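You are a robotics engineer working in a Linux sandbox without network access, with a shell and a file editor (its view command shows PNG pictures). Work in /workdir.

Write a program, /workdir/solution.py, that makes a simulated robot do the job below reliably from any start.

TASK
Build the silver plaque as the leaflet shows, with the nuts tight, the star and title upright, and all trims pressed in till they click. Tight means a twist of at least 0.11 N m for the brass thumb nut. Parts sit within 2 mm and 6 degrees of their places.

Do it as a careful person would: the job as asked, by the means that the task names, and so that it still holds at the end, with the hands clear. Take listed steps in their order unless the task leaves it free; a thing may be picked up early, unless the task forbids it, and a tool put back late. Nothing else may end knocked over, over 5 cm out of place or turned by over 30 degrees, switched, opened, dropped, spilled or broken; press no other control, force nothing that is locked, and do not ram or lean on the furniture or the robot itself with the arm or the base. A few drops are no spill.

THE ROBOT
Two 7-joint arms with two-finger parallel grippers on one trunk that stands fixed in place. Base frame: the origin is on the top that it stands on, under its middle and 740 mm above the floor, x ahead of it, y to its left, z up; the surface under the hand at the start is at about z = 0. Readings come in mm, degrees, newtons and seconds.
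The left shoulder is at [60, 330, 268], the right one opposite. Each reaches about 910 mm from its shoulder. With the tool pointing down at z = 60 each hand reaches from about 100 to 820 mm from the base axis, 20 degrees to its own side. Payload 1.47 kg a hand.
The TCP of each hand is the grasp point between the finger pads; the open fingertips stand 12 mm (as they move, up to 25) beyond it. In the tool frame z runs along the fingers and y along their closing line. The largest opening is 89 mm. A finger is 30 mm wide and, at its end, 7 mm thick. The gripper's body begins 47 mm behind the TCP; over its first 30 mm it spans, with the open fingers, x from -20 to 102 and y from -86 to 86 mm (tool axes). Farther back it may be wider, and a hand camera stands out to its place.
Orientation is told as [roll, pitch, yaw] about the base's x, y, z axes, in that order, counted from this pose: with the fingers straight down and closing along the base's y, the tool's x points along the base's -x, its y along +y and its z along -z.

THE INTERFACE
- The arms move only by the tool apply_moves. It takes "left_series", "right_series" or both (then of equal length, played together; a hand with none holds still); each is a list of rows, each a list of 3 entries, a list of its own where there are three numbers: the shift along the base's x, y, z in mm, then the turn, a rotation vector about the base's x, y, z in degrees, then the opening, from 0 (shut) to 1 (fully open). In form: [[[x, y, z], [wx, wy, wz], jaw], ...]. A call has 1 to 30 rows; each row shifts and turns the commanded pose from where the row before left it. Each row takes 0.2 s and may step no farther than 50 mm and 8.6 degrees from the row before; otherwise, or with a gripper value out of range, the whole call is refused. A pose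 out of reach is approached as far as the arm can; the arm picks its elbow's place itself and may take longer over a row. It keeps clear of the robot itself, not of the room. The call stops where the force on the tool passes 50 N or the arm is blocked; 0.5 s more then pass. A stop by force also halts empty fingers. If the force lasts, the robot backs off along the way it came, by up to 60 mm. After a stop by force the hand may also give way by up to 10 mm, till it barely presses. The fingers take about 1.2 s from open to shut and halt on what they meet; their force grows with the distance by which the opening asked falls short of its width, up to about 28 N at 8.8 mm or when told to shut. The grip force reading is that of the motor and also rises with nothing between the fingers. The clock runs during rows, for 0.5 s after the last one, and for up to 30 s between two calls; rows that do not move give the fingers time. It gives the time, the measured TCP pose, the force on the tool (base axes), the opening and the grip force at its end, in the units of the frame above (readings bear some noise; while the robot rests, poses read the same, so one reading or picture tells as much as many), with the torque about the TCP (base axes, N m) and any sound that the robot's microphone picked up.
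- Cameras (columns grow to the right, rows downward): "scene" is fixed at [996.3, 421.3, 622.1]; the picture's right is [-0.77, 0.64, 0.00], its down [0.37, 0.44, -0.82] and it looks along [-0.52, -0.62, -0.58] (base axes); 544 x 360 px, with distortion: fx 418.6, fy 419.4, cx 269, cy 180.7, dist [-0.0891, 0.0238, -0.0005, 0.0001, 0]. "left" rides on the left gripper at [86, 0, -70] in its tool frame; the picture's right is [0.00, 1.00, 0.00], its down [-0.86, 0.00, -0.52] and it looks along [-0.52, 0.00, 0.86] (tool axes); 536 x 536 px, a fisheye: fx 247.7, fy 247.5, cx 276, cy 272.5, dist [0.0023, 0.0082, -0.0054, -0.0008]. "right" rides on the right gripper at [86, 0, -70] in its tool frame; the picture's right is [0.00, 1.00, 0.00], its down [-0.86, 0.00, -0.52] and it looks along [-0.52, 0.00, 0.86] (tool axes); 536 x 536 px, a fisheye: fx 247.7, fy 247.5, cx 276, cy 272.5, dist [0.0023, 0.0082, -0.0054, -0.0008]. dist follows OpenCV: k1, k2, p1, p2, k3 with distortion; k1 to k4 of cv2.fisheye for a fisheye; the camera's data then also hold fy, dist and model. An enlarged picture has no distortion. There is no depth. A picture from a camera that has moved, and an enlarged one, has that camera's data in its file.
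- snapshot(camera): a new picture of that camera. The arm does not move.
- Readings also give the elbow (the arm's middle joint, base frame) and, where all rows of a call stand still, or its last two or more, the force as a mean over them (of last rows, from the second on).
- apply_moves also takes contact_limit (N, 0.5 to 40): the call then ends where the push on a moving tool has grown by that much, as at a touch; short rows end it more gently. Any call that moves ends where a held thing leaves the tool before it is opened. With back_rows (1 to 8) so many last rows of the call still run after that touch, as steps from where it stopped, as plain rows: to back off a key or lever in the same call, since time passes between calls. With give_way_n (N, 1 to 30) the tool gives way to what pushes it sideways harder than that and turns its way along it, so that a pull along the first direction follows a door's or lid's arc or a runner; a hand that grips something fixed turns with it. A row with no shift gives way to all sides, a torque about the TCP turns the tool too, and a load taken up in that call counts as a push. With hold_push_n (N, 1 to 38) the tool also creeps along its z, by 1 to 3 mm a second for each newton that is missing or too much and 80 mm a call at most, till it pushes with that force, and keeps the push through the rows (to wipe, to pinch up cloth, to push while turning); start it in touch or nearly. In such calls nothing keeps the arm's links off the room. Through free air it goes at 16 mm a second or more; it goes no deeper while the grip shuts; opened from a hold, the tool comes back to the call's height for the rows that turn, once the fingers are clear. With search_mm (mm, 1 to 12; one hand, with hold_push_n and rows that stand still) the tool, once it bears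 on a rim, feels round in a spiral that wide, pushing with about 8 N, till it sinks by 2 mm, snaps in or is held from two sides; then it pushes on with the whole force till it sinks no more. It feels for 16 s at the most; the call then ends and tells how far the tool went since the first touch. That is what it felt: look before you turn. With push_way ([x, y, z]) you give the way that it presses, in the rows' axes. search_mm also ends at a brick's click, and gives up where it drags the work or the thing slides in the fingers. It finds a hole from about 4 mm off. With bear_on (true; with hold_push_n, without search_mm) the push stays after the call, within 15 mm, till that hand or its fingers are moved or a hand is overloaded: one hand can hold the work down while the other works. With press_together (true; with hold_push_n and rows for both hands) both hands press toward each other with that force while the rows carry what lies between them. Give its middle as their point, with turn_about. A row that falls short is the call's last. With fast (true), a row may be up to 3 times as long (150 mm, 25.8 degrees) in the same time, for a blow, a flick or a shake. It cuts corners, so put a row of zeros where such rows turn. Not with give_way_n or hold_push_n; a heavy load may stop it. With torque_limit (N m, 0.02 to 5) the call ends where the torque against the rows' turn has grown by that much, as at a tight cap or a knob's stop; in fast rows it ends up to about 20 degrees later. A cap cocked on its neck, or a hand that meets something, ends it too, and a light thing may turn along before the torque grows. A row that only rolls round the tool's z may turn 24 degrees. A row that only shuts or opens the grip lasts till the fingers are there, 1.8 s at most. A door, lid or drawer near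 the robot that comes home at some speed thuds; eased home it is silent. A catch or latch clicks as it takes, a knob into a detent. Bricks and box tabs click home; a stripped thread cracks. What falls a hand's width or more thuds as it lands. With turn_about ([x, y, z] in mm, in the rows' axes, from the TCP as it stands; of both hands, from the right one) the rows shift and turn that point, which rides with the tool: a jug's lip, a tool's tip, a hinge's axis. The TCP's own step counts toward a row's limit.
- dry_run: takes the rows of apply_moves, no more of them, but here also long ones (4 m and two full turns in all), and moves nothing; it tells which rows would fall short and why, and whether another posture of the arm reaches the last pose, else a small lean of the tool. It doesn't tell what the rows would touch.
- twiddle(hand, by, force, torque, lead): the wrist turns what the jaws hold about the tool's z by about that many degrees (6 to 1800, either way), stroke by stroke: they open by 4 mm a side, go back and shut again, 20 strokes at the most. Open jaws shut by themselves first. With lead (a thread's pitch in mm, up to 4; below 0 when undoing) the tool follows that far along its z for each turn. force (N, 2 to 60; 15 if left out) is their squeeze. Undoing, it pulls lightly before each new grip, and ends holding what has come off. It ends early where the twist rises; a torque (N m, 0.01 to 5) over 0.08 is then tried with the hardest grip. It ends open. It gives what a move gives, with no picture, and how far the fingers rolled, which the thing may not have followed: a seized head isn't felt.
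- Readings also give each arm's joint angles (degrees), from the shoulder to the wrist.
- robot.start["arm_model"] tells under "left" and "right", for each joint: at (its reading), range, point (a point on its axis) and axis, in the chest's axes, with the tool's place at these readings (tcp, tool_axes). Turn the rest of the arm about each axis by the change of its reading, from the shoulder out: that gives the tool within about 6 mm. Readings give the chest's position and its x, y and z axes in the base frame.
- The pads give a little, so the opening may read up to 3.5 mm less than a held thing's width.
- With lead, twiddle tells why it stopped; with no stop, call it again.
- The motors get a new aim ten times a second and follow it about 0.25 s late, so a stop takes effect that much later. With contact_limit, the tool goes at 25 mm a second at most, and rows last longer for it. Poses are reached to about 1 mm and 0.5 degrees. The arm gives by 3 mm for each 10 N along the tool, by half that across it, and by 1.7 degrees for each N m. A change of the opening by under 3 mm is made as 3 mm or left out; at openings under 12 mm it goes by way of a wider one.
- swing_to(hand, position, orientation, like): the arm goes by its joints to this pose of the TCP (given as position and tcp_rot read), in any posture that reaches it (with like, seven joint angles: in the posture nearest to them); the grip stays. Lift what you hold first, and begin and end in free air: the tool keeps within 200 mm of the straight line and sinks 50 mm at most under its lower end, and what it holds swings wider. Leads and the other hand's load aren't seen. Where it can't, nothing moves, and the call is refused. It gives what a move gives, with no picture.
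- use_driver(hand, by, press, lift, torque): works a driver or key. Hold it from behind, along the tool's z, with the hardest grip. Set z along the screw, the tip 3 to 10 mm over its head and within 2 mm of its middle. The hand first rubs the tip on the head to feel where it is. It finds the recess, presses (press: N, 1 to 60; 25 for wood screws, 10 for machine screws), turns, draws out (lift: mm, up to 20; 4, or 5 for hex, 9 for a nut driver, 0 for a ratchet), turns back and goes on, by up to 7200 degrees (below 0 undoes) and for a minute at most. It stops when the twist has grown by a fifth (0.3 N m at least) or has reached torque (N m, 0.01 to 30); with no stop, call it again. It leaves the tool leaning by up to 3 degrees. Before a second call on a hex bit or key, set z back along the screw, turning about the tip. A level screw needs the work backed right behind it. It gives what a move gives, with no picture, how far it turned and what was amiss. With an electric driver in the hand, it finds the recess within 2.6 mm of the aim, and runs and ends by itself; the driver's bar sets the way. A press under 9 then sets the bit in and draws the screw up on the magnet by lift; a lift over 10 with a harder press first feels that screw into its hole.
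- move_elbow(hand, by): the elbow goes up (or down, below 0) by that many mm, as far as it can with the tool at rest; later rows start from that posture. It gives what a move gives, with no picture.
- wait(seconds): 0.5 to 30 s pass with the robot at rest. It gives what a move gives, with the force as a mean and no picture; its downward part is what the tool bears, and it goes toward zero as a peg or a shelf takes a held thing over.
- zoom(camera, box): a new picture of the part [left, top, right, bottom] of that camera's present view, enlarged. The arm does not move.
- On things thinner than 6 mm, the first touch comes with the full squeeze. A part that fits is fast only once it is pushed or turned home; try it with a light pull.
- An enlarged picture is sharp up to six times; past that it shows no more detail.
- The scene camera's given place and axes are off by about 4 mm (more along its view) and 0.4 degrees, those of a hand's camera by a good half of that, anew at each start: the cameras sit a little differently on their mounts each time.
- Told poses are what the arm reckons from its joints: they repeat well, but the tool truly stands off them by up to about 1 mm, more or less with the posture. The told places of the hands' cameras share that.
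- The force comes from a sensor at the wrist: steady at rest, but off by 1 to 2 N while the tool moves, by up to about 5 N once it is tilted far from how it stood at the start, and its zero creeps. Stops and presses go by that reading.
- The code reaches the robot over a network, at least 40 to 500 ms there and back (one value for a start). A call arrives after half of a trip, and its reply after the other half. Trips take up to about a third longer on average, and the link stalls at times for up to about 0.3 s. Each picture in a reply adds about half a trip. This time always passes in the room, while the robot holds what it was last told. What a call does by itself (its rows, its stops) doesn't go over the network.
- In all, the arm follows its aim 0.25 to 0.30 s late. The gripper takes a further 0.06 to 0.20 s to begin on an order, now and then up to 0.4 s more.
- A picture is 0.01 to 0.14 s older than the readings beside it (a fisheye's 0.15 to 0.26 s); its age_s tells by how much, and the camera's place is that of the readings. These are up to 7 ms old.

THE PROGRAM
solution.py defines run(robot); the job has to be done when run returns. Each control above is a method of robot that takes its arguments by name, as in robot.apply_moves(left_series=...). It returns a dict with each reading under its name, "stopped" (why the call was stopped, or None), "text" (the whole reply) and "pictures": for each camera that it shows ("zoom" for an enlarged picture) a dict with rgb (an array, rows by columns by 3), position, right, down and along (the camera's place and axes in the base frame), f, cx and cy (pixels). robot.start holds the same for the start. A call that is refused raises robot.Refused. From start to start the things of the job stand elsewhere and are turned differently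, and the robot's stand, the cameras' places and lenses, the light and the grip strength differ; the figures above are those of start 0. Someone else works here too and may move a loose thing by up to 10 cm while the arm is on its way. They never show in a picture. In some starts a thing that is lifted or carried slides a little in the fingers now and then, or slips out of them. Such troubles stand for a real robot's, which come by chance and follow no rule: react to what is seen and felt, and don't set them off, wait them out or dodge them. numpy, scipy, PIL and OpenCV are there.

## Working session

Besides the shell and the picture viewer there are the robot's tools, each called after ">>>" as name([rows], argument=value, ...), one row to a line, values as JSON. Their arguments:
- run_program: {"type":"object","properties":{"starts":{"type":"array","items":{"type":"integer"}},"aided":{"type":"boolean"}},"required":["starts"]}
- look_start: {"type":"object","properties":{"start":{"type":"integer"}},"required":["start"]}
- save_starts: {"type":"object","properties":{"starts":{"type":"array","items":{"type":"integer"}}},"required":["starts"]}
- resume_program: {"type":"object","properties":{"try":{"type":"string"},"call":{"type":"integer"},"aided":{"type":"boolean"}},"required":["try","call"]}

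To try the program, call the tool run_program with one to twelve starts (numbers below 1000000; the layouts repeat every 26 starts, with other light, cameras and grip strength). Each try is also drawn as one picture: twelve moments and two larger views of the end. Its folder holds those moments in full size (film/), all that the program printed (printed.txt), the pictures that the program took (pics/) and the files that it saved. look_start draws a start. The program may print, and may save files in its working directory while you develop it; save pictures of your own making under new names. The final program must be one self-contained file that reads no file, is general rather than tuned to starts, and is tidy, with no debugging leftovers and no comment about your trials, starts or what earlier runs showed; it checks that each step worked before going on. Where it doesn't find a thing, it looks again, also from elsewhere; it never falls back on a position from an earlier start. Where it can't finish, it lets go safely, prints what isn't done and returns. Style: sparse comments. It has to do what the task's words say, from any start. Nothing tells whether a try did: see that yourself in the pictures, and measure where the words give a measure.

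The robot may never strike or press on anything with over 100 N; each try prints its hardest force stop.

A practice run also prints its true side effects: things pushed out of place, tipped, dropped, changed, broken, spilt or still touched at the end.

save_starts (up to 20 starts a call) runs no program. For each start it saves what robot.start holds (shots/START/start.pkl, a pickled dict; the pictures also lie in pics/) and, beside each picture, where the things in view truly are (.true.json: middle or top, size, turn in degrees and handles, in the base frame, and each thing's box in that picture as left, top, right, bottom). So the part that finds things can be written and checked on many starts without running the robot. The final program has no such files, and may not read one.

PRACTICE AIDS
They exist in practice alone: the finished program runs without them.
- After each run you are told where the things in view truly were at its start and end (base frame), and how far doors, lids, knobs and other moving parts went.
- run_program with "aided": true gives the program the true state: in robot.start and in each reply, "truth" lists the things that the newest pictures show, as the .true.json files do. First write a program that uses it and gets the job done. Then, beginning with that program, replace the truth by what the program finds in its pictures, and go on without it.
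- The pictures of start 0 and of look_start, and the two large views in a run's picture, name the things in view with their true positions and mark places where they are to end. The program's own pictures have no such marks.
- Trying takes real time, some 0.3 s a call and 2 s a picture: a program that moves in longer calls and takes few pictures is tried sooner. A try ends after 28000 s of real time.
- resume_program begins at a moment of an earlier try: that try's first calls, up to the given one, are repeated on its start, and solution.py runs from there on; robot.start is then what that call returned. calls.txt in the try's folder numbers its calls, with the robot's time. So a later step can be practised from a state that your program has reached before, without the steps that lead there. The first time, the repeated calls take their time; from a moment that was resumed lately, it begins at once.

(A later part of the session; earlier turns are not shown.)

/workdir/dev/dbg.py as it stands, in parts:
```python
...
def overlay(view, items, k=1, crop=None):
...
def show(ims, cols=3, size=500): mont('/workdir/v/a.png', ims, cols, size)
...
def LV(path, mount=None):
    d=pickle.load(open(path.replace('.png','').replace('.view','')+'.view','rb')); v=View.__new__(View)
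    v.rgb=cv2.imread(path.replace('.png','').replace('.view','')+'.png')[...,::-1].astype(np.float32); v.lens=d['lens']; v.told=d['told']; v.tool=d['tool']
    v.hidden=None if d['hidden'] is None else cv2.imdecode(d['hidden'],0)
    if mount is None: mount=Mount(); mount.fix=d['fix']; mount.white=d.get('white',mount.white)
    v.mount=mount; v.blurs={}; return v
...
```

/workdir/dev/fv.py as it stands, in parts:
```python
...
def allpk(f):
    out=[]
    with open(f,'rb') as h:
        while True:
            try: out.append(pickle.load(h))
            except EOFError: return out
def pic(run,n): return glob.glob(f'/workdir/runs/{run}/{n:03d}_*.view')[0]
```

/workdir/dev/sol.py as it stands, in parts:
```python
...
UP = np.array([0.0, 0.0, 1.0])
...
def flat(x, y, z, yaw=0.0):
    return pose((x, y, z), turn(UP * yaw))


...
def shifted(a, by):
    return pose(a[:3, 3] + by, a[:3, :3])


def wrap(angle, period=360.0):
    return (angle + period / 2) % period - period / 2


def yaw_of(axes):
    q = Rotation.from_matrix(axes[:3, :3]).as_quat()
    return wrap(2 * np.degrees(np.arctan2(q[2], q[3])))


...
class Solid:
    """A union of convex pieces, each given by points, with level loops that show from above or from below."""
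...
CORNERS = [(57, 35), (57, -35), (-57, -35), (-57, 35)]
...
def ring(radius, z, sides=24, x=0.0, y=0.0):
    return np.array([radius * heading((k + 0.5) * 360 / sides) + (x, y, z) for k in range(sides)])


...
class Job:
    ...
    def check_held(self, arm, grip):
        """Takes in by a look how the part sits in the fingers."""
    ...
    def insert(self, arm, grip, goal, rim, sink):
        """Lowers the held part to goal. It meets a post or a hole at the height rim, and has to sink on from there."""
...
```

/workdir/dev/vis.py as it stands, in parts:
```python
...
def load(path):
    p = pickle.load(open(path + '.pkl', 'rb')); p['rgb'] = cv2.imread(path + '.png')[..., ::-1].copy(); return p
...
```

```bash
cd /workdir && cat dev/trace.py dev/full.py dev/r1.py dev/sm.py dev/lg.sh dev/fv.py dev/dbg.py dev/mock.py build.sh
```

```text
# ---- dev only ----
import pickle as _pickle, time as _time, sys as _sys, os as _os, traceback as _tb
np.set_printoptions(precision=2, suppress=True, linewidth=200)
_T0=_time.time(); _N=[0]; _C=[0]; _KEEP=True
def p6(a): return np.r_[a[:3,3], turn_of(a[:3,:3])] if a is not None else None
def pp(a): return None if a is None else f'{a[:3,3]} tilt {tilt_of(a):.0f} yaw {yaw_of(a):.1f}'
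def log(*a): print(*a, file=open('log.txt','a'), flush=True)
def _who(skip=()):
    f=_sys._getframe(2); names=[]
    while f and len(names)<3:
        n=f.f_code.co_name
        if n in ('persist','run'): break
        if not n.startswith(('<','_')) and n not in ('call','ask','picture','play','look','wrapped'): names.append(n)
        f=f.f_back
    return '<'.join(names)
_ask=Rig.ask
def _ask2(self,name,**a):
    r=_ask(self,name,**a); _C[0]+=1
    if name not in ('zoom','snapshot'):
        h='left' if 'left_series' in a or a.get('hand')=='left' else 'right'
        extra=[t[:46] if 'as much as was asked' in t or 'torque grew' in t else t[:260] for t in r['text'].split('\n') if t and not t.startswith(('left_','right_','chest','time_s','left joints','right joints'))]
        log(f'#{_C[0]} {r["time_s"]:.0f}s',h[0],_who(),len(a.get(h+'_series',())),r[h+'_position'],r[h+'_tcp_rot'],'F',r[h+'_ft_force'],'Tz',r[h+'_ft_torque'][2],'gap',r[h+'_finger_gap'],r[h+'_finger_force'],'j7',r[h+'_joint angles'][6],extra or '')
    return r
Rig.ask=_ask2
_look=Arm.look
def _look2(self,points=None):
    view=_look(self,points); _N[0]+=1; n=f'{_N[0]:03d}_'+_who().split('<')[0]
    cv2.imwrite(n+'.png', view.rgb[..., 2::-1].astype(np.uint8))
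    _pickle.dump(dict(lens=view.lens, told=view.told, fix=view.mount.fix, white=view.mount.white, hidden=cv2.imencode('.png',view.hidden)[1], tool=view.tool), open(n+'.view','wb'))
    log('   pic',n); return view
Arm.look=_look2
_fit=fit
def fit(views,shape,guess,loose,reaches,judge=first_edge):
    at,q=_fit(views,shape,guess,loose,reaches,judge); w=_who()
    if not any(x in w for x in ('locate','tried','read_title')): log('   fit',w,pp(at),'d',np.r_[at[:3,3]-guess[:3,3],turn_of(at[:3,:3]@guess[:3,:3].T)],'q %.2f'%q); _pickle.dump((_N[0],w,guess,at,q),open('fits.pkl','ab'))
    return at,q
_cal=calibrate
def calibrate(views,*a):
    at,q=_cal(views,*a); log('   calibrate',pp(at),'q %.2f'%q,p6(views[0].mount.fix)); return at,q
_loc=locate
def locate(views,kind,rough):
    at,q=_loc(views,kind,rough); log('   LOCATE',kind.name,pp(at),'q %.2f'%q,'from',rough); _pickle.dump((_N[0],kind.name,rough,at,q),open('locs.pkl','ab')); return at,q
_take=Job.take
def _take2(arm,grip,above):
    log('   TAKE',grip.kind.name,grip.goal[:3,3],'yaw %.0f'%yaw_of_tool(grip.goal),'held',grip.held[:3,3],'open',grip.opening,'score %.1f'%grip.score); return _take(arm,grip,above)
Job.take=staticmethod(_take2)
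_NAMES={k.name:k for k in KINDS+SHEETS}
def dump(job):
    b=job.bench
    return dict(calls=_C[0],fix=[(a.mount.fix,a.mount.white) for a in (job.left,job.right)],plaque=b.plaque,tray=b.tray,sureness=b.sureness,front=b.front,sheets={s.name:a for s,a in b.sheets.items()},laid=[s.name for s in b.laid],loose=[(p.kind.name,p.at,p.quality,p.misses) for p in b.loose],fitted=[(k.name,s) for k,s in b.fitted],stale=job.stale)
def restore(job,d):
    b=job.bench
    for a,(f,w) in zip((job.left,job.right),d['fix']): a.mount.fix,a.mount.white=f,w
    b.plaque,b.tray,b.sureness,b.front=d['plaque'],d['tray'],d['sureness'],d['front']; job.stale=d['stale']; _C[0]=d['calls']
    b.sheets={_NAMES[n]:a for n,a in d['sheets'].items()}; b.laid=[_NAMES[n] for n in d['laid']]; b.fitted=[(_NAMES[n],s) for n,s in d['fitted']]
    b.loose=[Part(_NAMES[n],a,q) for n,a,q,m in d['loose']]
_persist=Job.persist; _S=[0]
def _persist2(self,name,step,*a):
    log(f'==== step {_S[0]} {name} after call {_C[0]} real {_time.time()-_T0:.0f}'); _pickle.dump(dump(self),open(f'state{_S[0]:02d}.pkl','wb')); _S[0]+=1
    def wrapped(*a):
        try: return step(*a)
        except Trouble as t: log('!!!! TROUBLE',t,[f.name for f in _tb.extract_tb(t.__traceback__)][1:]); raise
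    return _persist(self,name,wrapped,*a)
Job.persist=_persist2
class Resumed:
    def __init__(s,robot):
        s.r=robot; pics={c:robot.snapshot(camera=c)['pictures'][c] for c in ('left','right')}
        s.start=dict(robot.wait(seconds=0.5)); s.start['pictures']=pics
    def __getattr__(s,n): return getattr(s.r,n)
def run_steps(robot,first=0,last=99,state=None):
    job=Job(Resumed(robot) if state else robot)
    if state: restore(job,_pickle.load(open(state,'rb'))); _S[0]=first; _C[0]+=3
    steps=job.steps()[first:last]
    while steps and job.persist(*steps[0]): steps.pop(0)
    _pickle.dump(dump(job),open(f'state{_S[0]:02d}.pkl','wb')); log(f'==== end after call {_C[0]} real {_time.time()-_T0:.0f}')
    print('left:',[s[0] for s in steps],'calls',_C[0],'real',round(_time.time()-_T0)); return job
_run=run; _park=Job.park
def _park2(self,arm):
    if arm is self.left and self.bench.laid:
        try:
            P=self.bench.see_front(arm); arm.look(carry(P,around(oblong(134,90,46))))
        except Trouble: pass
    _park(self,arm)
Job.park=_park2
def run(robot):
    try: _run(robot)
    except Exception: log(_tb.format_exc()); raise
    finally: log(f'==== end after call {_C[0]} real {_time.time()-_T0:.0f}')
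def run(robot): run_steps(robot,0,3)
"""one-line-per-step summary of a log"""
import sys,re
import numpy as np
def nums(s): return [float(x) for x in re.findall(r'-?\d+\.?\d*(?:e-?\d+)?',s)]
for run in sys.argv[1:]:
    print('---',run); out=''; last=None; P=None; strokes=0
    for l in open(f'/workdir/runs/{run}/log.txt'):
        if l.startswith('===='):
            if out: print(out)
            out=' '.join(l.split()[2:4])+':'; continue
        if 'TROUBLE' in l: out+=' !!'+l[13:].split('[')[0].strip()+'!!'
        m=re.match(r'\s+fit fit_plaque\S* \[(.*?)\] tilt \d+ yaw (\S+) .* q (\S+)',l)
        if m:
            p=np.array(nums(m[1])[:2]+[float(m[2])]); q=float(m[3])
            if q<0.62: out+=f' Pq{q}'
            if q>=0.5:
                if P is not None:
                    d=p-P; d[2]=(d[2]+90)%180-90
                    if abs(d).max()>1.2: out+=' P%s'%d.round(1).tolist()
                P=p
        m=re.match(r'\s+fit (check_held|check_trim)\S* .* d \[(.*?)\] q (\S+)',l)
        if m and not (last or '').startswith('   fit check_held'): d=nums(m[2]); out+=f' {m[1][6:]}({d[0]:.1f},{d[1]:.1f},y{d[5]:.1f},q{m[3]})'
        m=re.match(r'#\d+ (\d+)s \w (\S+) \d+ \[(.*?)\] \[.*?\] F \[(.*?)\] Tz (\S+) gap (\S+)',l)
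        if m:
            w=m[2]; pos=nums(m[3])
            if w.startswith('go<insert'): hov=pos[2]
            if w.startswith('feel<insert'): out+=f' in{hov-2.5-pos[2]:.1f}'
            if w.startswith('search'): out+=' SEARCH'+(re.search(r'touch: (\[.*?\])',l) or [0,''])[1]
            if w.startswith('feel<touch'): out+=f' t{pos[2]:.1f}'
            if 'snap' in l or 'click' in l: out+=f' snap@{nums(m[4])[2]:.0f}N'
            elif 'heard' in l: out+=' '+re.search(r"heard: [^']*",l)[0]
            if w.startswith('screw_down'): out+=' S' if 'stopped' in l else ' s'
            if w.startswith('clinch'): out+=f' C{m[5]}' if 'stopped' in l else ' c'
            if w.startswith('start_nut') and 'stopped' in l: out+=' startstop'
        last=l
    print(out)
#!/bin/bash
# lg.sh run from-regex [lines]: compact log
awk -v pat="$2" '$0~pat{f=1} f' /workdir/runs/$1/log.txt | grep -v '   pic' | grep -v 'go<travel<\(examine\|tile\|calibrate\|overview\|fit_plaque\|fit_sheet\)' | sed -e 's/, /,/g' -e 's/  */ /g' | cut -c1-${W:-190} | head -${3:-60}
"""overlay logged fits: fv.py run picno [picno...]"""
import sys; sys.path.insert(0,'/workdir/dev')
from dbg import *
def allpk(f):
    out=[]
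    with open(f,'rb') as h:
        while True:
            try: out.append(pickle.load(h))
            except EOFError: return out
def pic(run,n): return glob.glob(f'/workdir/runs/{run}/{n:03d}_*.view')[0]
import sys; sys.path.insert(0,'/workdir'); sys.path.insert(0,'/workdir/dev')
from sol import *
import pickle, glob, json
from vis import load, loadj
from mont import mont
np.set_printoptions(precision=2, suppress=True, linewidth=160)
def V(path, mount): return View(load(path), mount)
def overlay(view, items, k=1, crop=None):
    im = cv2.resize(view.rgb[..., 2::-1].astype(np.uint8), None, fx=k, fy=k, interpolation=cv2.INTER_CUBIC)
    allp=[]
    for (shape, at), col in zip(items, [(0,255,255),(255,0,255),(0,0,255),(255,255,0)]*9):
        p, t = shape.contour(carry(inverse(at), view.place)); u = (view.project(carry(at, p)) + .5) * k - .5; allp.append(u)
        for q in u:
            if abs(q).max()<1e4: cv2.circle(im, tuple(int(round(v*8)) for v in q), 5, col, -1, cv2.LINE_AA, 3)
    if crop:
        u=np.concatenate(allp); c=(u.min(0)+u.max(0))/2; r=(u.max(0)-u.min(0)).max()/2*crop
        im=cv2.getRectSubPix(im,(int(2*r),int(2*r)),tuple(map(float,c)))
    return im
def p6(a): return np.r_[a[:3,3], turn_of(a[:3,:3])]
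def show(ims, cols=3, size=500): mont('/workdir/v/a.png', ims, cols, size)
def rect(hx,hy,c=0,cx=0,cy=0,z=0):
    p=[(hx,hy-c),(hx-c,hy),(-hx+c,hy),(-hx,hy-c),(-hx,-hy+c),(-hx+c,-hy),(hx-c,-hy),(hx,-hy+c)] if c else [(hx,hy),(-hx,hy),(-hx,-hy),(hx,-hy)]
    return np.array([(x+cx,y+cy,z) for x,y in p],float)
def rectify(view, at, x0,x1,y0,y1,z=0,res=0.1,grid=5):
    X,Y=np.meshgrid(np.arange(x0,x1,res),np.arange(y1,y0,-res))
    im=cv2.remap(view.rgb,*view.project(carry(at,np.stack([X,Y,X*0+z],-1))).astype(np.float32).transpose(2,0,1),cv2.INTER_CUBIC)
    im=np.clip(im,0,255).astype(np.uint8)[...,::-1].copy()
    if grid:
        for x in np.arange(np.ceil(x0/grid)*grid,x1,grid):
            for y in np.arange(np.ceil(y0/grid)*grid,y1,grid):
                cv2.circle(im,(int(round((x-x0)/res)),int(round((y1-y)/res))),2 if (x%(2*grid)==0 and y%(2*grid)==0) else 1,(0,255,255) if x or y else (0,0,255),-1)
    return im
def LV(path, mount=None):
    d=pickle.load(open(path.replace('.png','').replace('.view','')+'.view','rb')); v=View.__new__(View)
    v.rgb=cv2.imread(path.replace('.png','').replace('.view','')+'.png')[...,::-1].astype(np.float32); v.lens=d['lens']; v.told=d['told']; v.tool=d['tool']
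    v.hidden=None if d['hidden'] is None else cv2.imdecode(d['hidden'],0)
    if mount is None: mount=Mount(); mount.fix=d['fix']; mount.white=d.get('white',mount.white)
    v.mount=mount; v.blurs={}; return v
def rundir(i): return f'/workdir/runs/005_start{i}' if i<2 else f'/workdir/runs/006_start{i}' if i<14 else f'/workdir/runs/007_start{i}'

import sol
BYNAME={k.name:k for k in sol.KINDS}
def captures(run):
    found,white=pickle.load(open(run+'/found.pkl','rb'))
    for n,(k,s,a) in enumerate(found):
        vs=[LV(f) for f in sorted(glob.glob(f'{run}/*_p{n:02d}_*.view'))]
        for v in vs: v.mount.white=white
        yield n,BYNAME[k],a,vs
"""Kinematic stand-in: checks planning, row limits and code paths without pictures."""
import sys,os; sys.path.insert(0,'/workdir/dev')
from dbg import *
import sol, time
from scipy.spatial.transform import Rotation
class Robot:
    class Refused(Exception): pass
    def __init__(s,st,parts,P,tray,sheets):
        s.start=st; s.parts=parts; s.P=P; s.tray=tray; s.sheets=sheets; s.t=0; s.calls=0; s.pics=0
        s.at={h:pose(st[h+'_position'],tool_axes(0)) for h in ('left','right')}; s.yaw={'left':0,'right':0}; s.gap={'left':89,'right':89}; s.force=0; s.job=None
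    def apply_moves(s,left_series=None,right_series=None,**o):
        h='left' if left_series else 'right'; rows=left_series or right_series; assert 1<=len(rows)<=30; stopped=None; arm=getattr(s.job,h); s.calls+=1; text=''
        import inspect; stack=[f.function for f in inspect.stack(0)]
        for sh,tu,op in rows:
            a=s.at[h]; roll=norm(sh)<1e-9 and norm(np.cross(tu,a[:3,2]))<0.3
            assert norm(sh)<=50 and norm(tu)<=(24 if roll else 8.6) and 0<=op<=1,(sh,tu,op)
            b=pose(a[:3,3]+sh,turn(tu)@a[:3,:3]); s.yaw[h]+=wrap(yaw_of_tool(b)-yaw_of_tool(a)); s.at[h]=b; s.t+=.2
            j7=arm.sign*(s.yaw[h]-arm.middle(b[:3,3])); 
            if abs(j7)>168: print('J7',h,round(j7),stack[2:6])
            fl=inspect.stack(0); loc={f.function:f.frame.f_locals for f in fl}
            g=op*89
            if 'take' in stack and g<loc['take']['grip'].width: g=loc['take']['grip'].width
            elif arm.load and g<arm.load.width: g=arm.load.width
            s.gap[h]=g
            if s.job.bench.tray is not None and s.job.bench.plaque is not None and 'feel' not in stack and 'screw_down' not in stack and 'start_nut' not in stack and 'press' not in stack and 'grip' not in stack:
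                r=s.job.bench.obstacles().hand_room(b,g)
                if r<0.5: print('ROOM',round(r,1),b[:3,3].round(),round(yaw_of_tool(b)),stack[2:6])
            if 'contact_limit' in o and sh[2]<0:
                z=None
                if 'touch' in stack: z=loc['touch']['goal'][2,3]
                if 'insert' in stack: z=loc['insert']['goal'][2,3]
                if 'set_down' in stack: z=loc['set_down']['goal'][2,3]
                if z is not None and b[2,3]<z: b[2,3]=z; stopped='force'; break
            if 'torque_limit' in o and tu[2]<0 and ('clinch' in stack or ('screw_down' in stack and loc['screw_down']['high']<0)): stopped='torque'; break
        if 'press' in stack: text='heard: snap'
        s.t+=.8; r=dict(stopped=stopped,text=text)
        for k in ('left','right'):
            ar=getattr(s.job,k)
            r.update({k+'_position':list(s.at[k][:3,3]),k+'_tcp_rot':list(Rotation.from_matrix(s.at[k][:3,:3]@FINGERS_DOWN).as_euler('xyz',degrees=True)),k+'_finger_gap':s.gap[k],k+'_ft_force':[0,0,0],k+'_joint angles':[0]*6+[ar.sign*(s.yaw[k]-ar.middle(s.at[k][:3,3]))]})
        return r
def mock(n,parts,verbose=True):
    st=pickle.load(open(f'/workdir/shots/{n}/start.pkl','rb')); T={}
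    for c in ('left','right','scene'):
        for t in json.load(open(f'/workdir/shots/{n}/pics/000_{c}.true.json'))['things']: T.setdefault(t['name'],t)
    at=lambda t,z:flat(*t['centre'][:2],z,t['yaw']+90)
    P=at(T['plaque back'],0); sheets={s:at(T[s.name.replace(' card',' window card')],14) for s in SHEETS}
    tray=flat(450,round((sheets[BLUE][1,3]+375-35)/50)*50+35,0)
    R=Robot(st,parts,P,tray,sheets); job=Job(R); R.job=job; b=job.bench
    def see_plaque(arm): arm.travel(overhead(arm,P[:3,3])); b.plaque=P; R.pics+=1
    def see_sheet(arm,s): arm.travel(overhead(arm,sheets[s][:3,3])); b.sheets[s]=sheets[s]; R.pics+=1; return sheets[s]
    def survey():
        if not b.loose and not b.fitted: b.loose=[Part(k,a,.8) for k,a in parts]
    def look_again(p):
        a=p.at; t=tilt_of(a); k=p.kind; new=0 if t<(12 if k in GEMS else 40) else 46 if k in GEMS and t<65 else 90
        c=carry(a,k.middle); A=turn(UP*yaw_of(a)) if k.period else turn(UP*bearing(a[:3,2]))@turn((0,new,0))
        p.at=pose(c-A@k.middle,A); p.at[2,3]+=6-carry(p.at,k.points)[:,2].min()
        if verbose: print('   tidied',k.name,'lean',round(np.degrees(np.arccos(np.clip(-job.left.aim[2,2],-1,1)))),'yaw',round(yaw_of_tool(job.left.aim)),'left',round(t),'->',new,p.at[:3,3].round())
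    b.see_plaque=see_plaque; b.see_sheet=see_sheet; b.survey=survey; b.look_again=look_again
    b.see_front=lambda arm:(see_plaque(arm),P)[1]; b.calibrate=lambda arm:None; b.find_tray=lambda:setattr(b,'tray',tray); b.spot_sheets=lambda v,s:b.sheets.update(sheets)
    b.overview=lambda arm,x,y:arm.travel(overhead(arm,(x,y),270))
    job.confirm=lambda p,g:(job.left.travel(shifted(g.goal,UP*45),g.opening),True)[1]; job.check_held=lambda a,g:None; job.check_trim=lambda k,s:P@s
    take=Job.take; ins=job.insert
    def take2(arm,g,above):
        if verbose and g.kind in KINDS: print('  take',g.kind.name,'tilt',round(np.degrees(np.arccos(np.clip(-g.held[2,2],-1,1)))),g.goal[:3,3].round(),'yaw',round(yaw_of_tool(g.goal)),'held',g.held[:3,3].round(1),'spare',round(g.opening-g.width),'score %.1f'%g.score,end='')
        take(arm,g,above)
    def ins2(arm,g,goal,*a):
        if verbose and g.kind in KINDS: print('   place yaw',round(yaw_of_tool(goal)),'room %.1f'%b.obstacles().hand_room(goal,g.width+4.5,g.width))
        ins(arm,g,goal,*a)
    job.take=take2; job.insert=ins2
    t0=time.time()
    for step in job.steps():
        if not job.persist(*step): print('FAILED',step[0]); break
    print('layout',n,'robot s',round(R.t),'calls',R.calls,'cpu',round(time.time()-t0))
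if __name__=='__main__':
    for n in map(int,sys.argv[1:]):
        f=f'/tmp/parts{n}.pkl'
        if not os.path.exists(f): pickle.dump([(k.name,locate(vs,k,a[:3,3])[0]) for _,k,a,vs in captures(f'/workdir/runs/013_start{n}')],open(f,'wb'))
        mock(n,[(BYNAME[k],a) for k,a in pickle.load(open(f,'rb'))])
#!/bin/bash
# usage: build.sh [dev entry files...]
cd /workdir; cat src/*.py "$@" > solution.py; cat src/*.py > dev/sol.py; python3 -m py_compile solution.py && wc -l solution.py
```

```bash
cd /workdir && python3 dev/sm.py 019_start28 019_start29 019_start34 | cut -c1-260
```

```text
--- 019_start28
0 finding: Pq0.44 Pq0.19 P[-1.8, -2.4, -0.1] Pq0.6 Pq0.3
1 setting:
2 readying:
3 brown: Pq0.51 Pq0.36 held(-1.0,0.3,y0.1,q0.97) in6.8 in12.1 t49.7
4 mirror: held(-0.3,0.0,y0.2,q0.96) in6.5 in25.8 t49.8
5 black: held(-0.3,0.1,y0.1,q0.82) in-0.3 SEARCH[0.4, -2.7, -25.5] t54.8
6 blue: P[0.6, -1.8, -0.1] held(-0.1,0.1,y0.1,q0.91) in6.1 in31.3 t59.8
7 red: held(0.1,0.1,y0.1,q0.89) in7.1 in12.2 t65.1
8 silver: held(-0.7,0.3,y0.1,q0.93) in5.7 in20.7 t70.0
9 parking:
10 collar: held(0.7,-0.1,y0.0,q0.86) in6.5 in11.8 t78.3
11 collar: held(0.6,-0.0,y0.0,q0.84) in6.6 in11.9 t78.5
12 collar: held(-0.1,-0.1,y0.0,q0.83) in6.6 in11.2 t78.4
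13 collar: held(1.3,-0.1,y0.0,q0.85) in5.9 in16.4 t78.6
14 nut: held(0.3,-0.1,y0.0,q0.86) in2.3 t99.3 s s s s s s s S C0.01 C-0.01 t93.7
15 nut: held(-0.6,-0.1,y0.0,q0.86) in0.5 SEARCH[-3.8, 2.6, -4.9] t99.5 !!the fingers do not get round the nut!! P[-4.2, 4.0, -2.0] t99.2 s s s s s s s S C-0.11 C-0.04 t93.9
16 nut: held(0.3,-0.1,y0.0,q0.85) in1.6 t99.3 s s s s s s s S C-0.11 C0.03 t93.8
17 nut: held(1.1,-0.0,y0.0,q0.88) in1.4 t99.6 s s s s s s s S C-0.03 C0.0 t94.0
18 title: held(0.3,-0.1,y0.0,q0.91) in-1.0 SEARCH[3.9, 6.2, -3.5] P[4.8, 6.1, 1.6] trim(0.1,-0.5,y0.9,q0.59) t79.4 snap@25N
19 red: held(0.8,-0.1,y0.0,q0.64) in1.8 SEARCH[1.8, 6.8, -0.4] P[2.6, 6.6, -0.1] trim(0.0,0.4,y0.0,q0.76) t82.2 snap@13N
20 blue: held(-0.1,-0.2,y0.0,q0.68) in2.9 trim(-0.2,-0.1,y0.0,q0.90) t82.2 snap@8N
21 blue: held(-0.8,-0.1,y0.0,q0.82) in3.5 trim(0.5,0.2,y0.0,q0.82) t82.4 snap@9N
22 star: held(0.3,-0.2,y0.2,q0.88) in4.8 in4.8 trim(-0.5,-0.5,y0.1,q0.80) t81.3 snap@10N
23 parking:
after call:
--- 019_start29
0 finding: Pq0.58 Pq0.29 P[-1.5, -0.0, 0.4] Pq0.54 Pq0.31
1 setting:
2 readying:
3 brown: Pq0.47 Pq0.35 held(0.4,0.7,y-0.1,q0.98) in7.5 in42.4 t49.3
4 mirror: held(-0.5,0.4,y-0.1,q0.95) in6.5 in25.5 t49.8
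5 black: held(0.1,0.6,y-0.1,q0.89) in6.9 in37.1 t54.8
6 blue: held(-0.5,0.5,y0.1,q0.93) in5.8 in11.1 t59.6
7 red: held(-0.1,0.4,y-0.1,q0.88) in6.5 in26.1 t64.7
8 silver: held(0.1,0.6,y-0.1,q0.97) in6.4 in21.2 t70.0
9 parking:
10 collar: P[1.3, 0.6, 0.0] held(-0.8,0.3,y0.0,q0.87) in0.3 SEARCH[-1.9, 3.5, -13.1] in17.1 t79.6
11 collar: P[-0.1, 1.4, -0.6] held(-0.7,0.3,y0.0,q0.78) in1.0 SEARCH[-1.5, 2.4, -4.9] t79.4
12 collar: held(0.2,0.3,y0.0,q0.77) in0.0 SEARCH[-0.6, 0.9, -16.2] t79.6
13 collar: held(-0.2,0.3,y0.0,q0.83) in0.8 SEARCH[1.8, -3.1, -5.1] t79.7
14 nut: P[2.8, -3.2, 0.2] held(-0.1,0.3,y0.0,q0.84) in2.5 t100.4 s s s s s s s S C-0.05 C-0.03 t95.0
15 nut: held(-0.4,0.2,y0.0,q0.84) in3.4 t100.1 s s s s s s s S c C-0.1 C-0.14 P[1.3, -1.4, -1.6] t94.8
16 nut: held(-0.2,0.3,y0.0,q0.84) in3.0 t100.2 s s s s s s s S C0.03 C0.01 t95.0
17 nut: held(0.1,0.3,y0.0,q0.86) in2.7 t100.3 s s s s s s s S c C-0.1 C-0.1 t95.0
18 title: held(-0.0,0.3,y0.0,q0.83) in2.5 SEARCH[2.6, 6.8, -1.4] P[2.6, 7.6, -0.8] trim(0.6,-0.4,y-0.1,q0.59) t80.5 snap@28N
19 red: held(-0.2,0.3,y0.0,q0.66) in2.8 trim(0.4,0.0,y0.0,q0.73) t83.3 snap@14N
20 blue: held(-0.6,0.4,y0.0,q0.82) in3.3 trim(0.3,-0.4,y0.0,q0.85) t83.1 snap@10N
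21 blue: held(-0.9,0.3,y0.0,q0.71) in3.4 trim(0.3,0.3,y0.0,q0.84) t83.4 snap@10N
22 star: held(-0.7,0.2,y0.0,q0.83) in1.2 SEARCH[-0.4, -0.1, -0.8] snap@1N trim(-0.1,0.7,y-0.1,q0.86) t81.0
23 parking:
after call:
--- 019_start34
0 finding: Pq0.45 Pq0.35 P[-0.5, 1.5, -0.1] Pq0.46 Pq0.38
1 setting:
2 readying:
3 brown: Pq0.54 Pq0.28 held(0.8,0.2,y-0.1,q0.98) in7.4 in12.3 t49.9
4 mirror: held(0.5,-0.1,y-0.0,q0.94) in6.3 in26.0 t50.3
5 black: held(-0.3,0.2,y-0.2,q0.88) in6.4 in37.1 t54.9
6 blue: held(-0.4,0.1,y-0.1,q0.91) in6.8 in11.2 t60.0
7 red: held(0.5,-0.0,y-0.1,q0.90) in6.2 in11.4 t65.2
8 silver: held(0.5,0.2,y-0.1,q0.96) in1.9 SEARCH[0.3, 0.0, -0.5] t70.3
9 parking:
10 collar: P[-2.6, -1.9, 3.5] held(0.8,0.6,y0.0,q0.89) in-0.8 SEARCH[4.3, 2.5, -1.8] t86.7 !!the collar is 8.1 mm off its height!! P[4.4, 0.6, -3.4] t79.3
11 collar: held(0.9,0.6,y0.0,q0.82) in0.0 SEARCH[-2.2, 0.9, -4.9] t78.8
12 collar: P[-1.7, 1.4, -0.4] held(1.5,0.5,y0.0,q0.75) in-2.0 SEARCH[-0.5, -0.6, -1.6] t79.2
13 collar: P[-0.1, 1.4, 0.2] held(1.8,0.6,y0.0,q0.87) in-1.2 SEARCH[-0.6, -1.2, -0.6] t79.1
14 nut: P[-0.1, 1.6, 0.1] held(0.7,0.4,y0.0,q0.84) in-1.3 SEARCH[1.4, -0.9, -2.0] t99.8 s s s s s s s S C-0.1 C-0.12 P[-0.2, 2.0, 0.5] t94.4
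15 nut: held(1.4,0.4,y0.0,q0.77) in-2.3 SEARCH[1.7, -0.5, -4.8] startstop t99.5 s s s s s s s S C-0.08 C-0.09 P[1.6, 3.8, 2.8] t94.6
16 nut: held(-0.2,0.4,y0.0,q0.84) in2.8 t99.7 s s s s s s s S c C-0.06 C-0.09 t94.4
17 nut: held(0.7,0.5,y0.0,q0.78) in1.9 t99.6 s s s s s s s S c C0.01 C-0.01 t94.2
18 title: held(-0.2,0.6,y0.0,q0.63) in3.1 trim(-0.0,-0.7,y-0.2,q0.60) t79.8 snap@27N
19 red: held(0.3,0.6,y0.0,q0.74) in1.4 SEARCH[5.8, 5.0, -1.0] snap@-2N P[5.5, 4.9, -0.7] trim(-0.2,0.2,y0.0,q0.75) t81.8
20 blue: held(-0.2,0.5,y0.0,q0.85) in3.2 trim(-0.3,-0.3,y0.0,q0.85) t82.8 snap@7N
21 blue: held(0.4,0.6,y0.0,q0.60) in-1.4 SEARCH[-0.6, -1.0, -4.6] snap@0N trim(-0.2,-0.2,y0.0,q0.83) t81.6
22 star: held(0.9,0.5,y-0.3,q0.80) in-1.3 SEARCH[0.4, 1.2, -1.0] snap@-0N in4.8 P[0.3, 1.8, 0.1] trim(-0.4,0.1,y-0.6,q0.88) t80.6
23 parking:
after call:
```

```bash
cd /workdir && python3 dev/sm.py 019_start32 019_start36 019_start38 019_start27 | cut -c1-520; for r in 26 27 28 29 32 34 36 38; do grep calibrate runs/019_start$r/log.txt | grep '^   calib' | cut -c1-150; done
```

```text
--- 019_start32
0 finding: Pq0.5 Pq0.34 P[-0.4, 2.4, 0.2] Pq0.58 Pq0.33
1 setting:
2 readying:
3 brown: !!the brown card has slipped out!! !!the fingers met something over the brown card!! !!the fingers met something over the brown card!! Pq0.42 Pq0.21 held(1.9,-1.2,y-1.5,q0.30) in-1.0 SEARCH[1.7, 0.3, -7.3] in7.3 t73.9 t93.6 t65.3 t73.6 !!the brown card is 24.3 mm off its height!! t73.9 t93.4 t65.0 t73.6 !!the brown card is 24.3 mm off its height!!
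4 parking:
after call:
--- 019_start36
0 finding: Pq0.53 Pq0.23 P[-2.1, -2.7, -0.1] Pq0.55 Pq0.21
1 setting:
2 readying:
3 brown: P[2.2, 0.4, 0.0] Pq0.56 Pq0.26 held(1.1,0.7,y0.1,q0.98) in-0.2 SEARCH[-0.8, -0.6, -30.6] t50.2
4 mirror: held(0.7,0.4,y0.1,q0.96) in6.2 in24.6 t50.4
5 black: !!the black card has slipped out!! !!the fingers met something over the black card!! !!the fingers met something over the black card!! !!the fingers met something over the black card!! !!the fingers met something over the black card!!
6 parking: P[-1.5, -0.4, -0.1]
after call:
--- 019_start38
0 finding: Pq0.24 Pq0.27 Pq0.56 Pq0.26 P[1.4, 2.7, -0.1] Pq0.53 Pq0.26
1 setting:
2 readying:
3 brown: Pq0.51 Pq0.25 held(-0.9,0.6,y-0.1,q0.98) in3.9 t71.7 t49.2 t49.1 t48.9
4 mirror: !!the mirror tile has slipped out!! !!the fingers met something over the mirror tile!! !!the fingers met something over the mirror tile!! !!the fingers met something over the mirror tile!! !!the fingers met something over the mirror tile!!
5 parking: P[1.3, 0.3, -0.2]
after call:
--- 019_start27
0 finding: Pq0.11 P[-3.0, 1.3, 0.1] Pq0.09
1 setting:
2 readying:
3 brown: P[-2.4, 1.4, -0.2] Pq0.06 held(-0.6,-0.2,y0.1,q0.98) in-0.6 SEARCH[-2.7, 0.1, -12.3] in42.1 t48.9
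4 mirror: P[-2.6, 0.5, -0.2] held(0.1,0.1,y-0.1,q0.95) in6.3 in26.8 t49.1
5 black: held(0.8,-0.1,y0.2,q0.91) in-0.1 SEARCH[-1.3, -1.4, -35.7] t54.1
6 blue: held(-0.4,-0.0,y0.1,q0.97) in1.1 SEARCH[-1.1, -1.7, -18.8] t59.0
7 red: held(0.0,-0.0,y0.2,q0.96) in6.1 in12.0 t64.1
8 silver: P[6.6, 6.6, 0.0] P[-7.7, -0.6, 0.1] Pq0.21 Pq0.21 Pq0.24 Pq0.51 P[-25.0, -2.2, 0.0] P[32.9, 2.8, 0.1] Pq0.46 Pq0.29 Pq0.21 !!the plaque back is not to be seen!! Pq0.21 Pq0.21 Pq0.23 P[-8.0, 0.5, 0.0] Pq0.5 P[-24.4, -3.5, 0.0] P[32.4, 3.2, 0.0] !!the right hand did not get to!! heard: thud !!the right hand did not get to!! !!the right hand did not get to!! !!the right hand did not get to!!
9 parking: P[-5.6, -6.7, 0.2]
after call:
   calibrate [ 391.24 -191.34   14.  ] tilt 0 yaw -179.8 q 0.79 [ 2.01  0.53  0.99 -0.05  0.08  0.03]
   calibrate [ 389.92 -304.53   14.  ] tilt 0 yaw -179.7 q 0.83 [ 0.54  0.69  0.81  0.3   0.28 -0.03]
   calibrate [ 391.42 -189.4    14.01] tilt 0 yaw -180.0 q 0.88 [ 1.78 -2.08  1.94  0.21 -0.16  0.05]
   calibrate [ 391.08 -304.18   13.99] tilt 0 yaw -180.0 q 0.93 [-1.32  1.75 -3.51  0.11  0.01 -0.06]
   calibrate [ 392.   -190.76   14.  ] tilt 0 yaw -179.9 q 0.89 [ 2.01  1.07 -1.48  0.03  0.2  -0.28]
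   calibrate [ 391.17 -304.89   14.  ] tilt 0 yaw -179.9 q 0.91 [ 0.21 -2.21  0.12 -0.01  0.19 -0.03]
   calibrate [ 390.57 -190.95   14.  ] tilt 0 yaw 180.0 q 0.79 [ 0.03  2.45  0.2   0.02  0.1  -0.01]
   calibrate [ 390.34 -305.28   13.99] tilt 0 yaw -180.0 q 0.86 [ 2.9   2.   -1.25 -0.18 -0.01  0.13]
   calibrate [ 390.12 -190.74   13.99] tilt 0 yaw 179.9 q 0.82 [ 1.65  2.84 -2.83 -0.16 -0.28  0.09]
   calibrate [ 390.77 -304.93   13.99] tilt 0 yaw -179.8 q 0.92 [-0.2   2.63 -4.35 -0.14  0.07  0.14]
   calibrate [389.96 -91.44  13.99] tilt 0 yaw 179.9 q 0.95 [ 1.94  0.31 -3.01  0.19 -0.08  0.18]
   calibrate [ 391.75 -205.68   14.01] tilt 0 yaw -180.0 q 0.88 [-0.25  0.1   3.57 -0.1  -0.01  0.02]
   calibrate [390.63 -91.26  14.01] tilt 0 yaw 179.7 q 0.89 [-0.62  1.38  3.46  0.19 -0.19  0.01]
   calibrate [ 389.69 -204.93   14.  ] tilt 0 yaw -179.8 q 0.86 [-0.54  0.63 -0.61  0.14 -0.03 -0.28]
```

```bash
cd /workdir && ls runs/019_start34/*check_held.png | tr '\n' ' ' | sed 's/runs.019_start34.//g'; python3 - <<'E'
import sys; sys.path.insert(0,'dev')
from fv import *
fs=sorted(glob.glob('runs/019_start34/*check_held.png'))
show([cv2.imread(fs[i]) for i in (0,1,2,5,6,10,14,15,18)],3,420)
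E
cat shots/5/pics/000_right.true.json | head -c 900
```

```text
071_check_held.png 074_check_held.png 077_check_held.png 080_check_held.png 083_check_held.png 086_check_held.png 089_check_held.png 097_check_held.png 100_check_held.png 103_check_held.png 106_check_held.png 110_check_held.png 114_check_held.png 118_check_held.png 123_check_held.png 130_check_held.png 137_check_held.png 144_check_held.png 150_check_held.png {"time_s": 0.0, "things": [{"name": "plaque back", "centre": [405.0, -42.0, 31.0], "size": [126.0, 170.0, 63.0], "yaw": 92.0, "tilt": 0, "foot_top_z": [0.0, 63.0], "box": [329, 132, 433, 249]}, {"name": "brown window card", "centre": [391.0, -305.0, 17.0], "size": [90.0, 134.0, 5.0], "yaw": 90.0, "tilt": 0, "foot_top_z": [14.0, 19.0], "box": [159, 134, 238, 228]}, {"name": "black window card", "centre": [549.0, -419.0, 17.0], "size": [90.0, 134.0, 5.0], "yaw": 90.0, "tilt": 0, "foot_top_z": [14.0, 19.0], "box": [125, 240, 184, 305]}, {"name": "blue window card", "centre": [391.0, -191.0, 17.0], "size": [90.0, 134.0, 5.0], "yaw": 90.0, "tilt": 0, "foot_top_z": [14.0, 19.0], "box": [244, 134, 319, 225]}, {"name": "red window card", "centre": [549.0, -305.0, 17.0], "size": [90.0, 134.0, 5.0], "yaw": 90.0, "tilt": 0, "foot_top_z": [14.0, 19.0], "box": [182, 238, 242, 307]}, {"name": "silver 
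```

View /workdir/v/a.png

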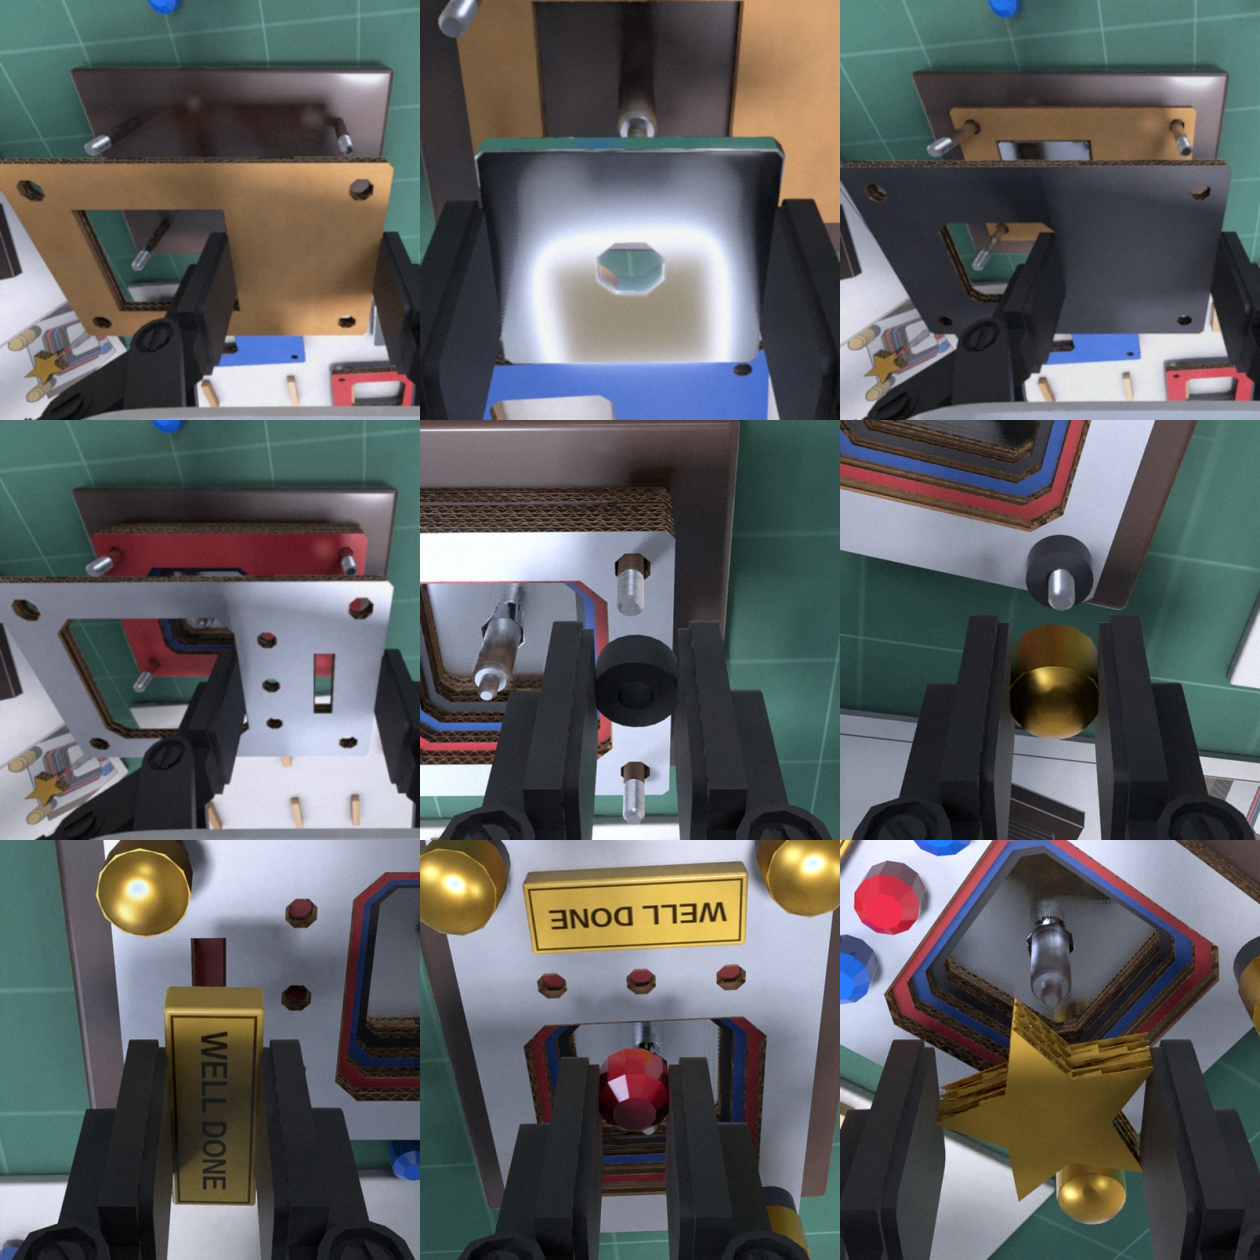

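```bash
cd /workdir && cat > /tmp/t1.py <<'E'
import sys; sys.path.insert(0,'/workdir/dev')
from fv import *
def tip(x=0,y=0,r=2.95,lo=54): return np.vstack([ring(r,lo,24,x,y),ring(r,61.7,24,x,y),ring(r-0.8,62.5,24,x,y)])
POST=Solid([tip()],spacing=0.4)
ims=[]
for run in ('019_start34','019_start29','019_start28'):
    F=allpk(f'/workdir/runs/{run}/fits.pkl')
    held=[f for f in F if f[1].startswith('check_held')][::2]
    st=pickle.load(open(f'/workdir/runs/{run}/state23.pkl','rb'))
    for i,h in enumerate(held):
        if i not in (6,7,10,11): continue
        P=[f for f in F if f[0]<h[0] and f[1].startswith('fit_plaque') and f[4]>0.5][-1][3]; P=shifted(P,-UP*P[2,3])
        if abs(wrap(yaw_of(P)-yaw_of(st['plaque'])))>90: P=P@flat(0,0,0,180)
        v=LV(pic(run,h[0])); seat=P@flat(*CORNERS[(i-6)%4],0)
        ims.append(overlay(v,[(POST,seat)],6,2.0))
show(ims,4,330)
E
python3 /tmp/t1.py
```

```text
(no output)
```

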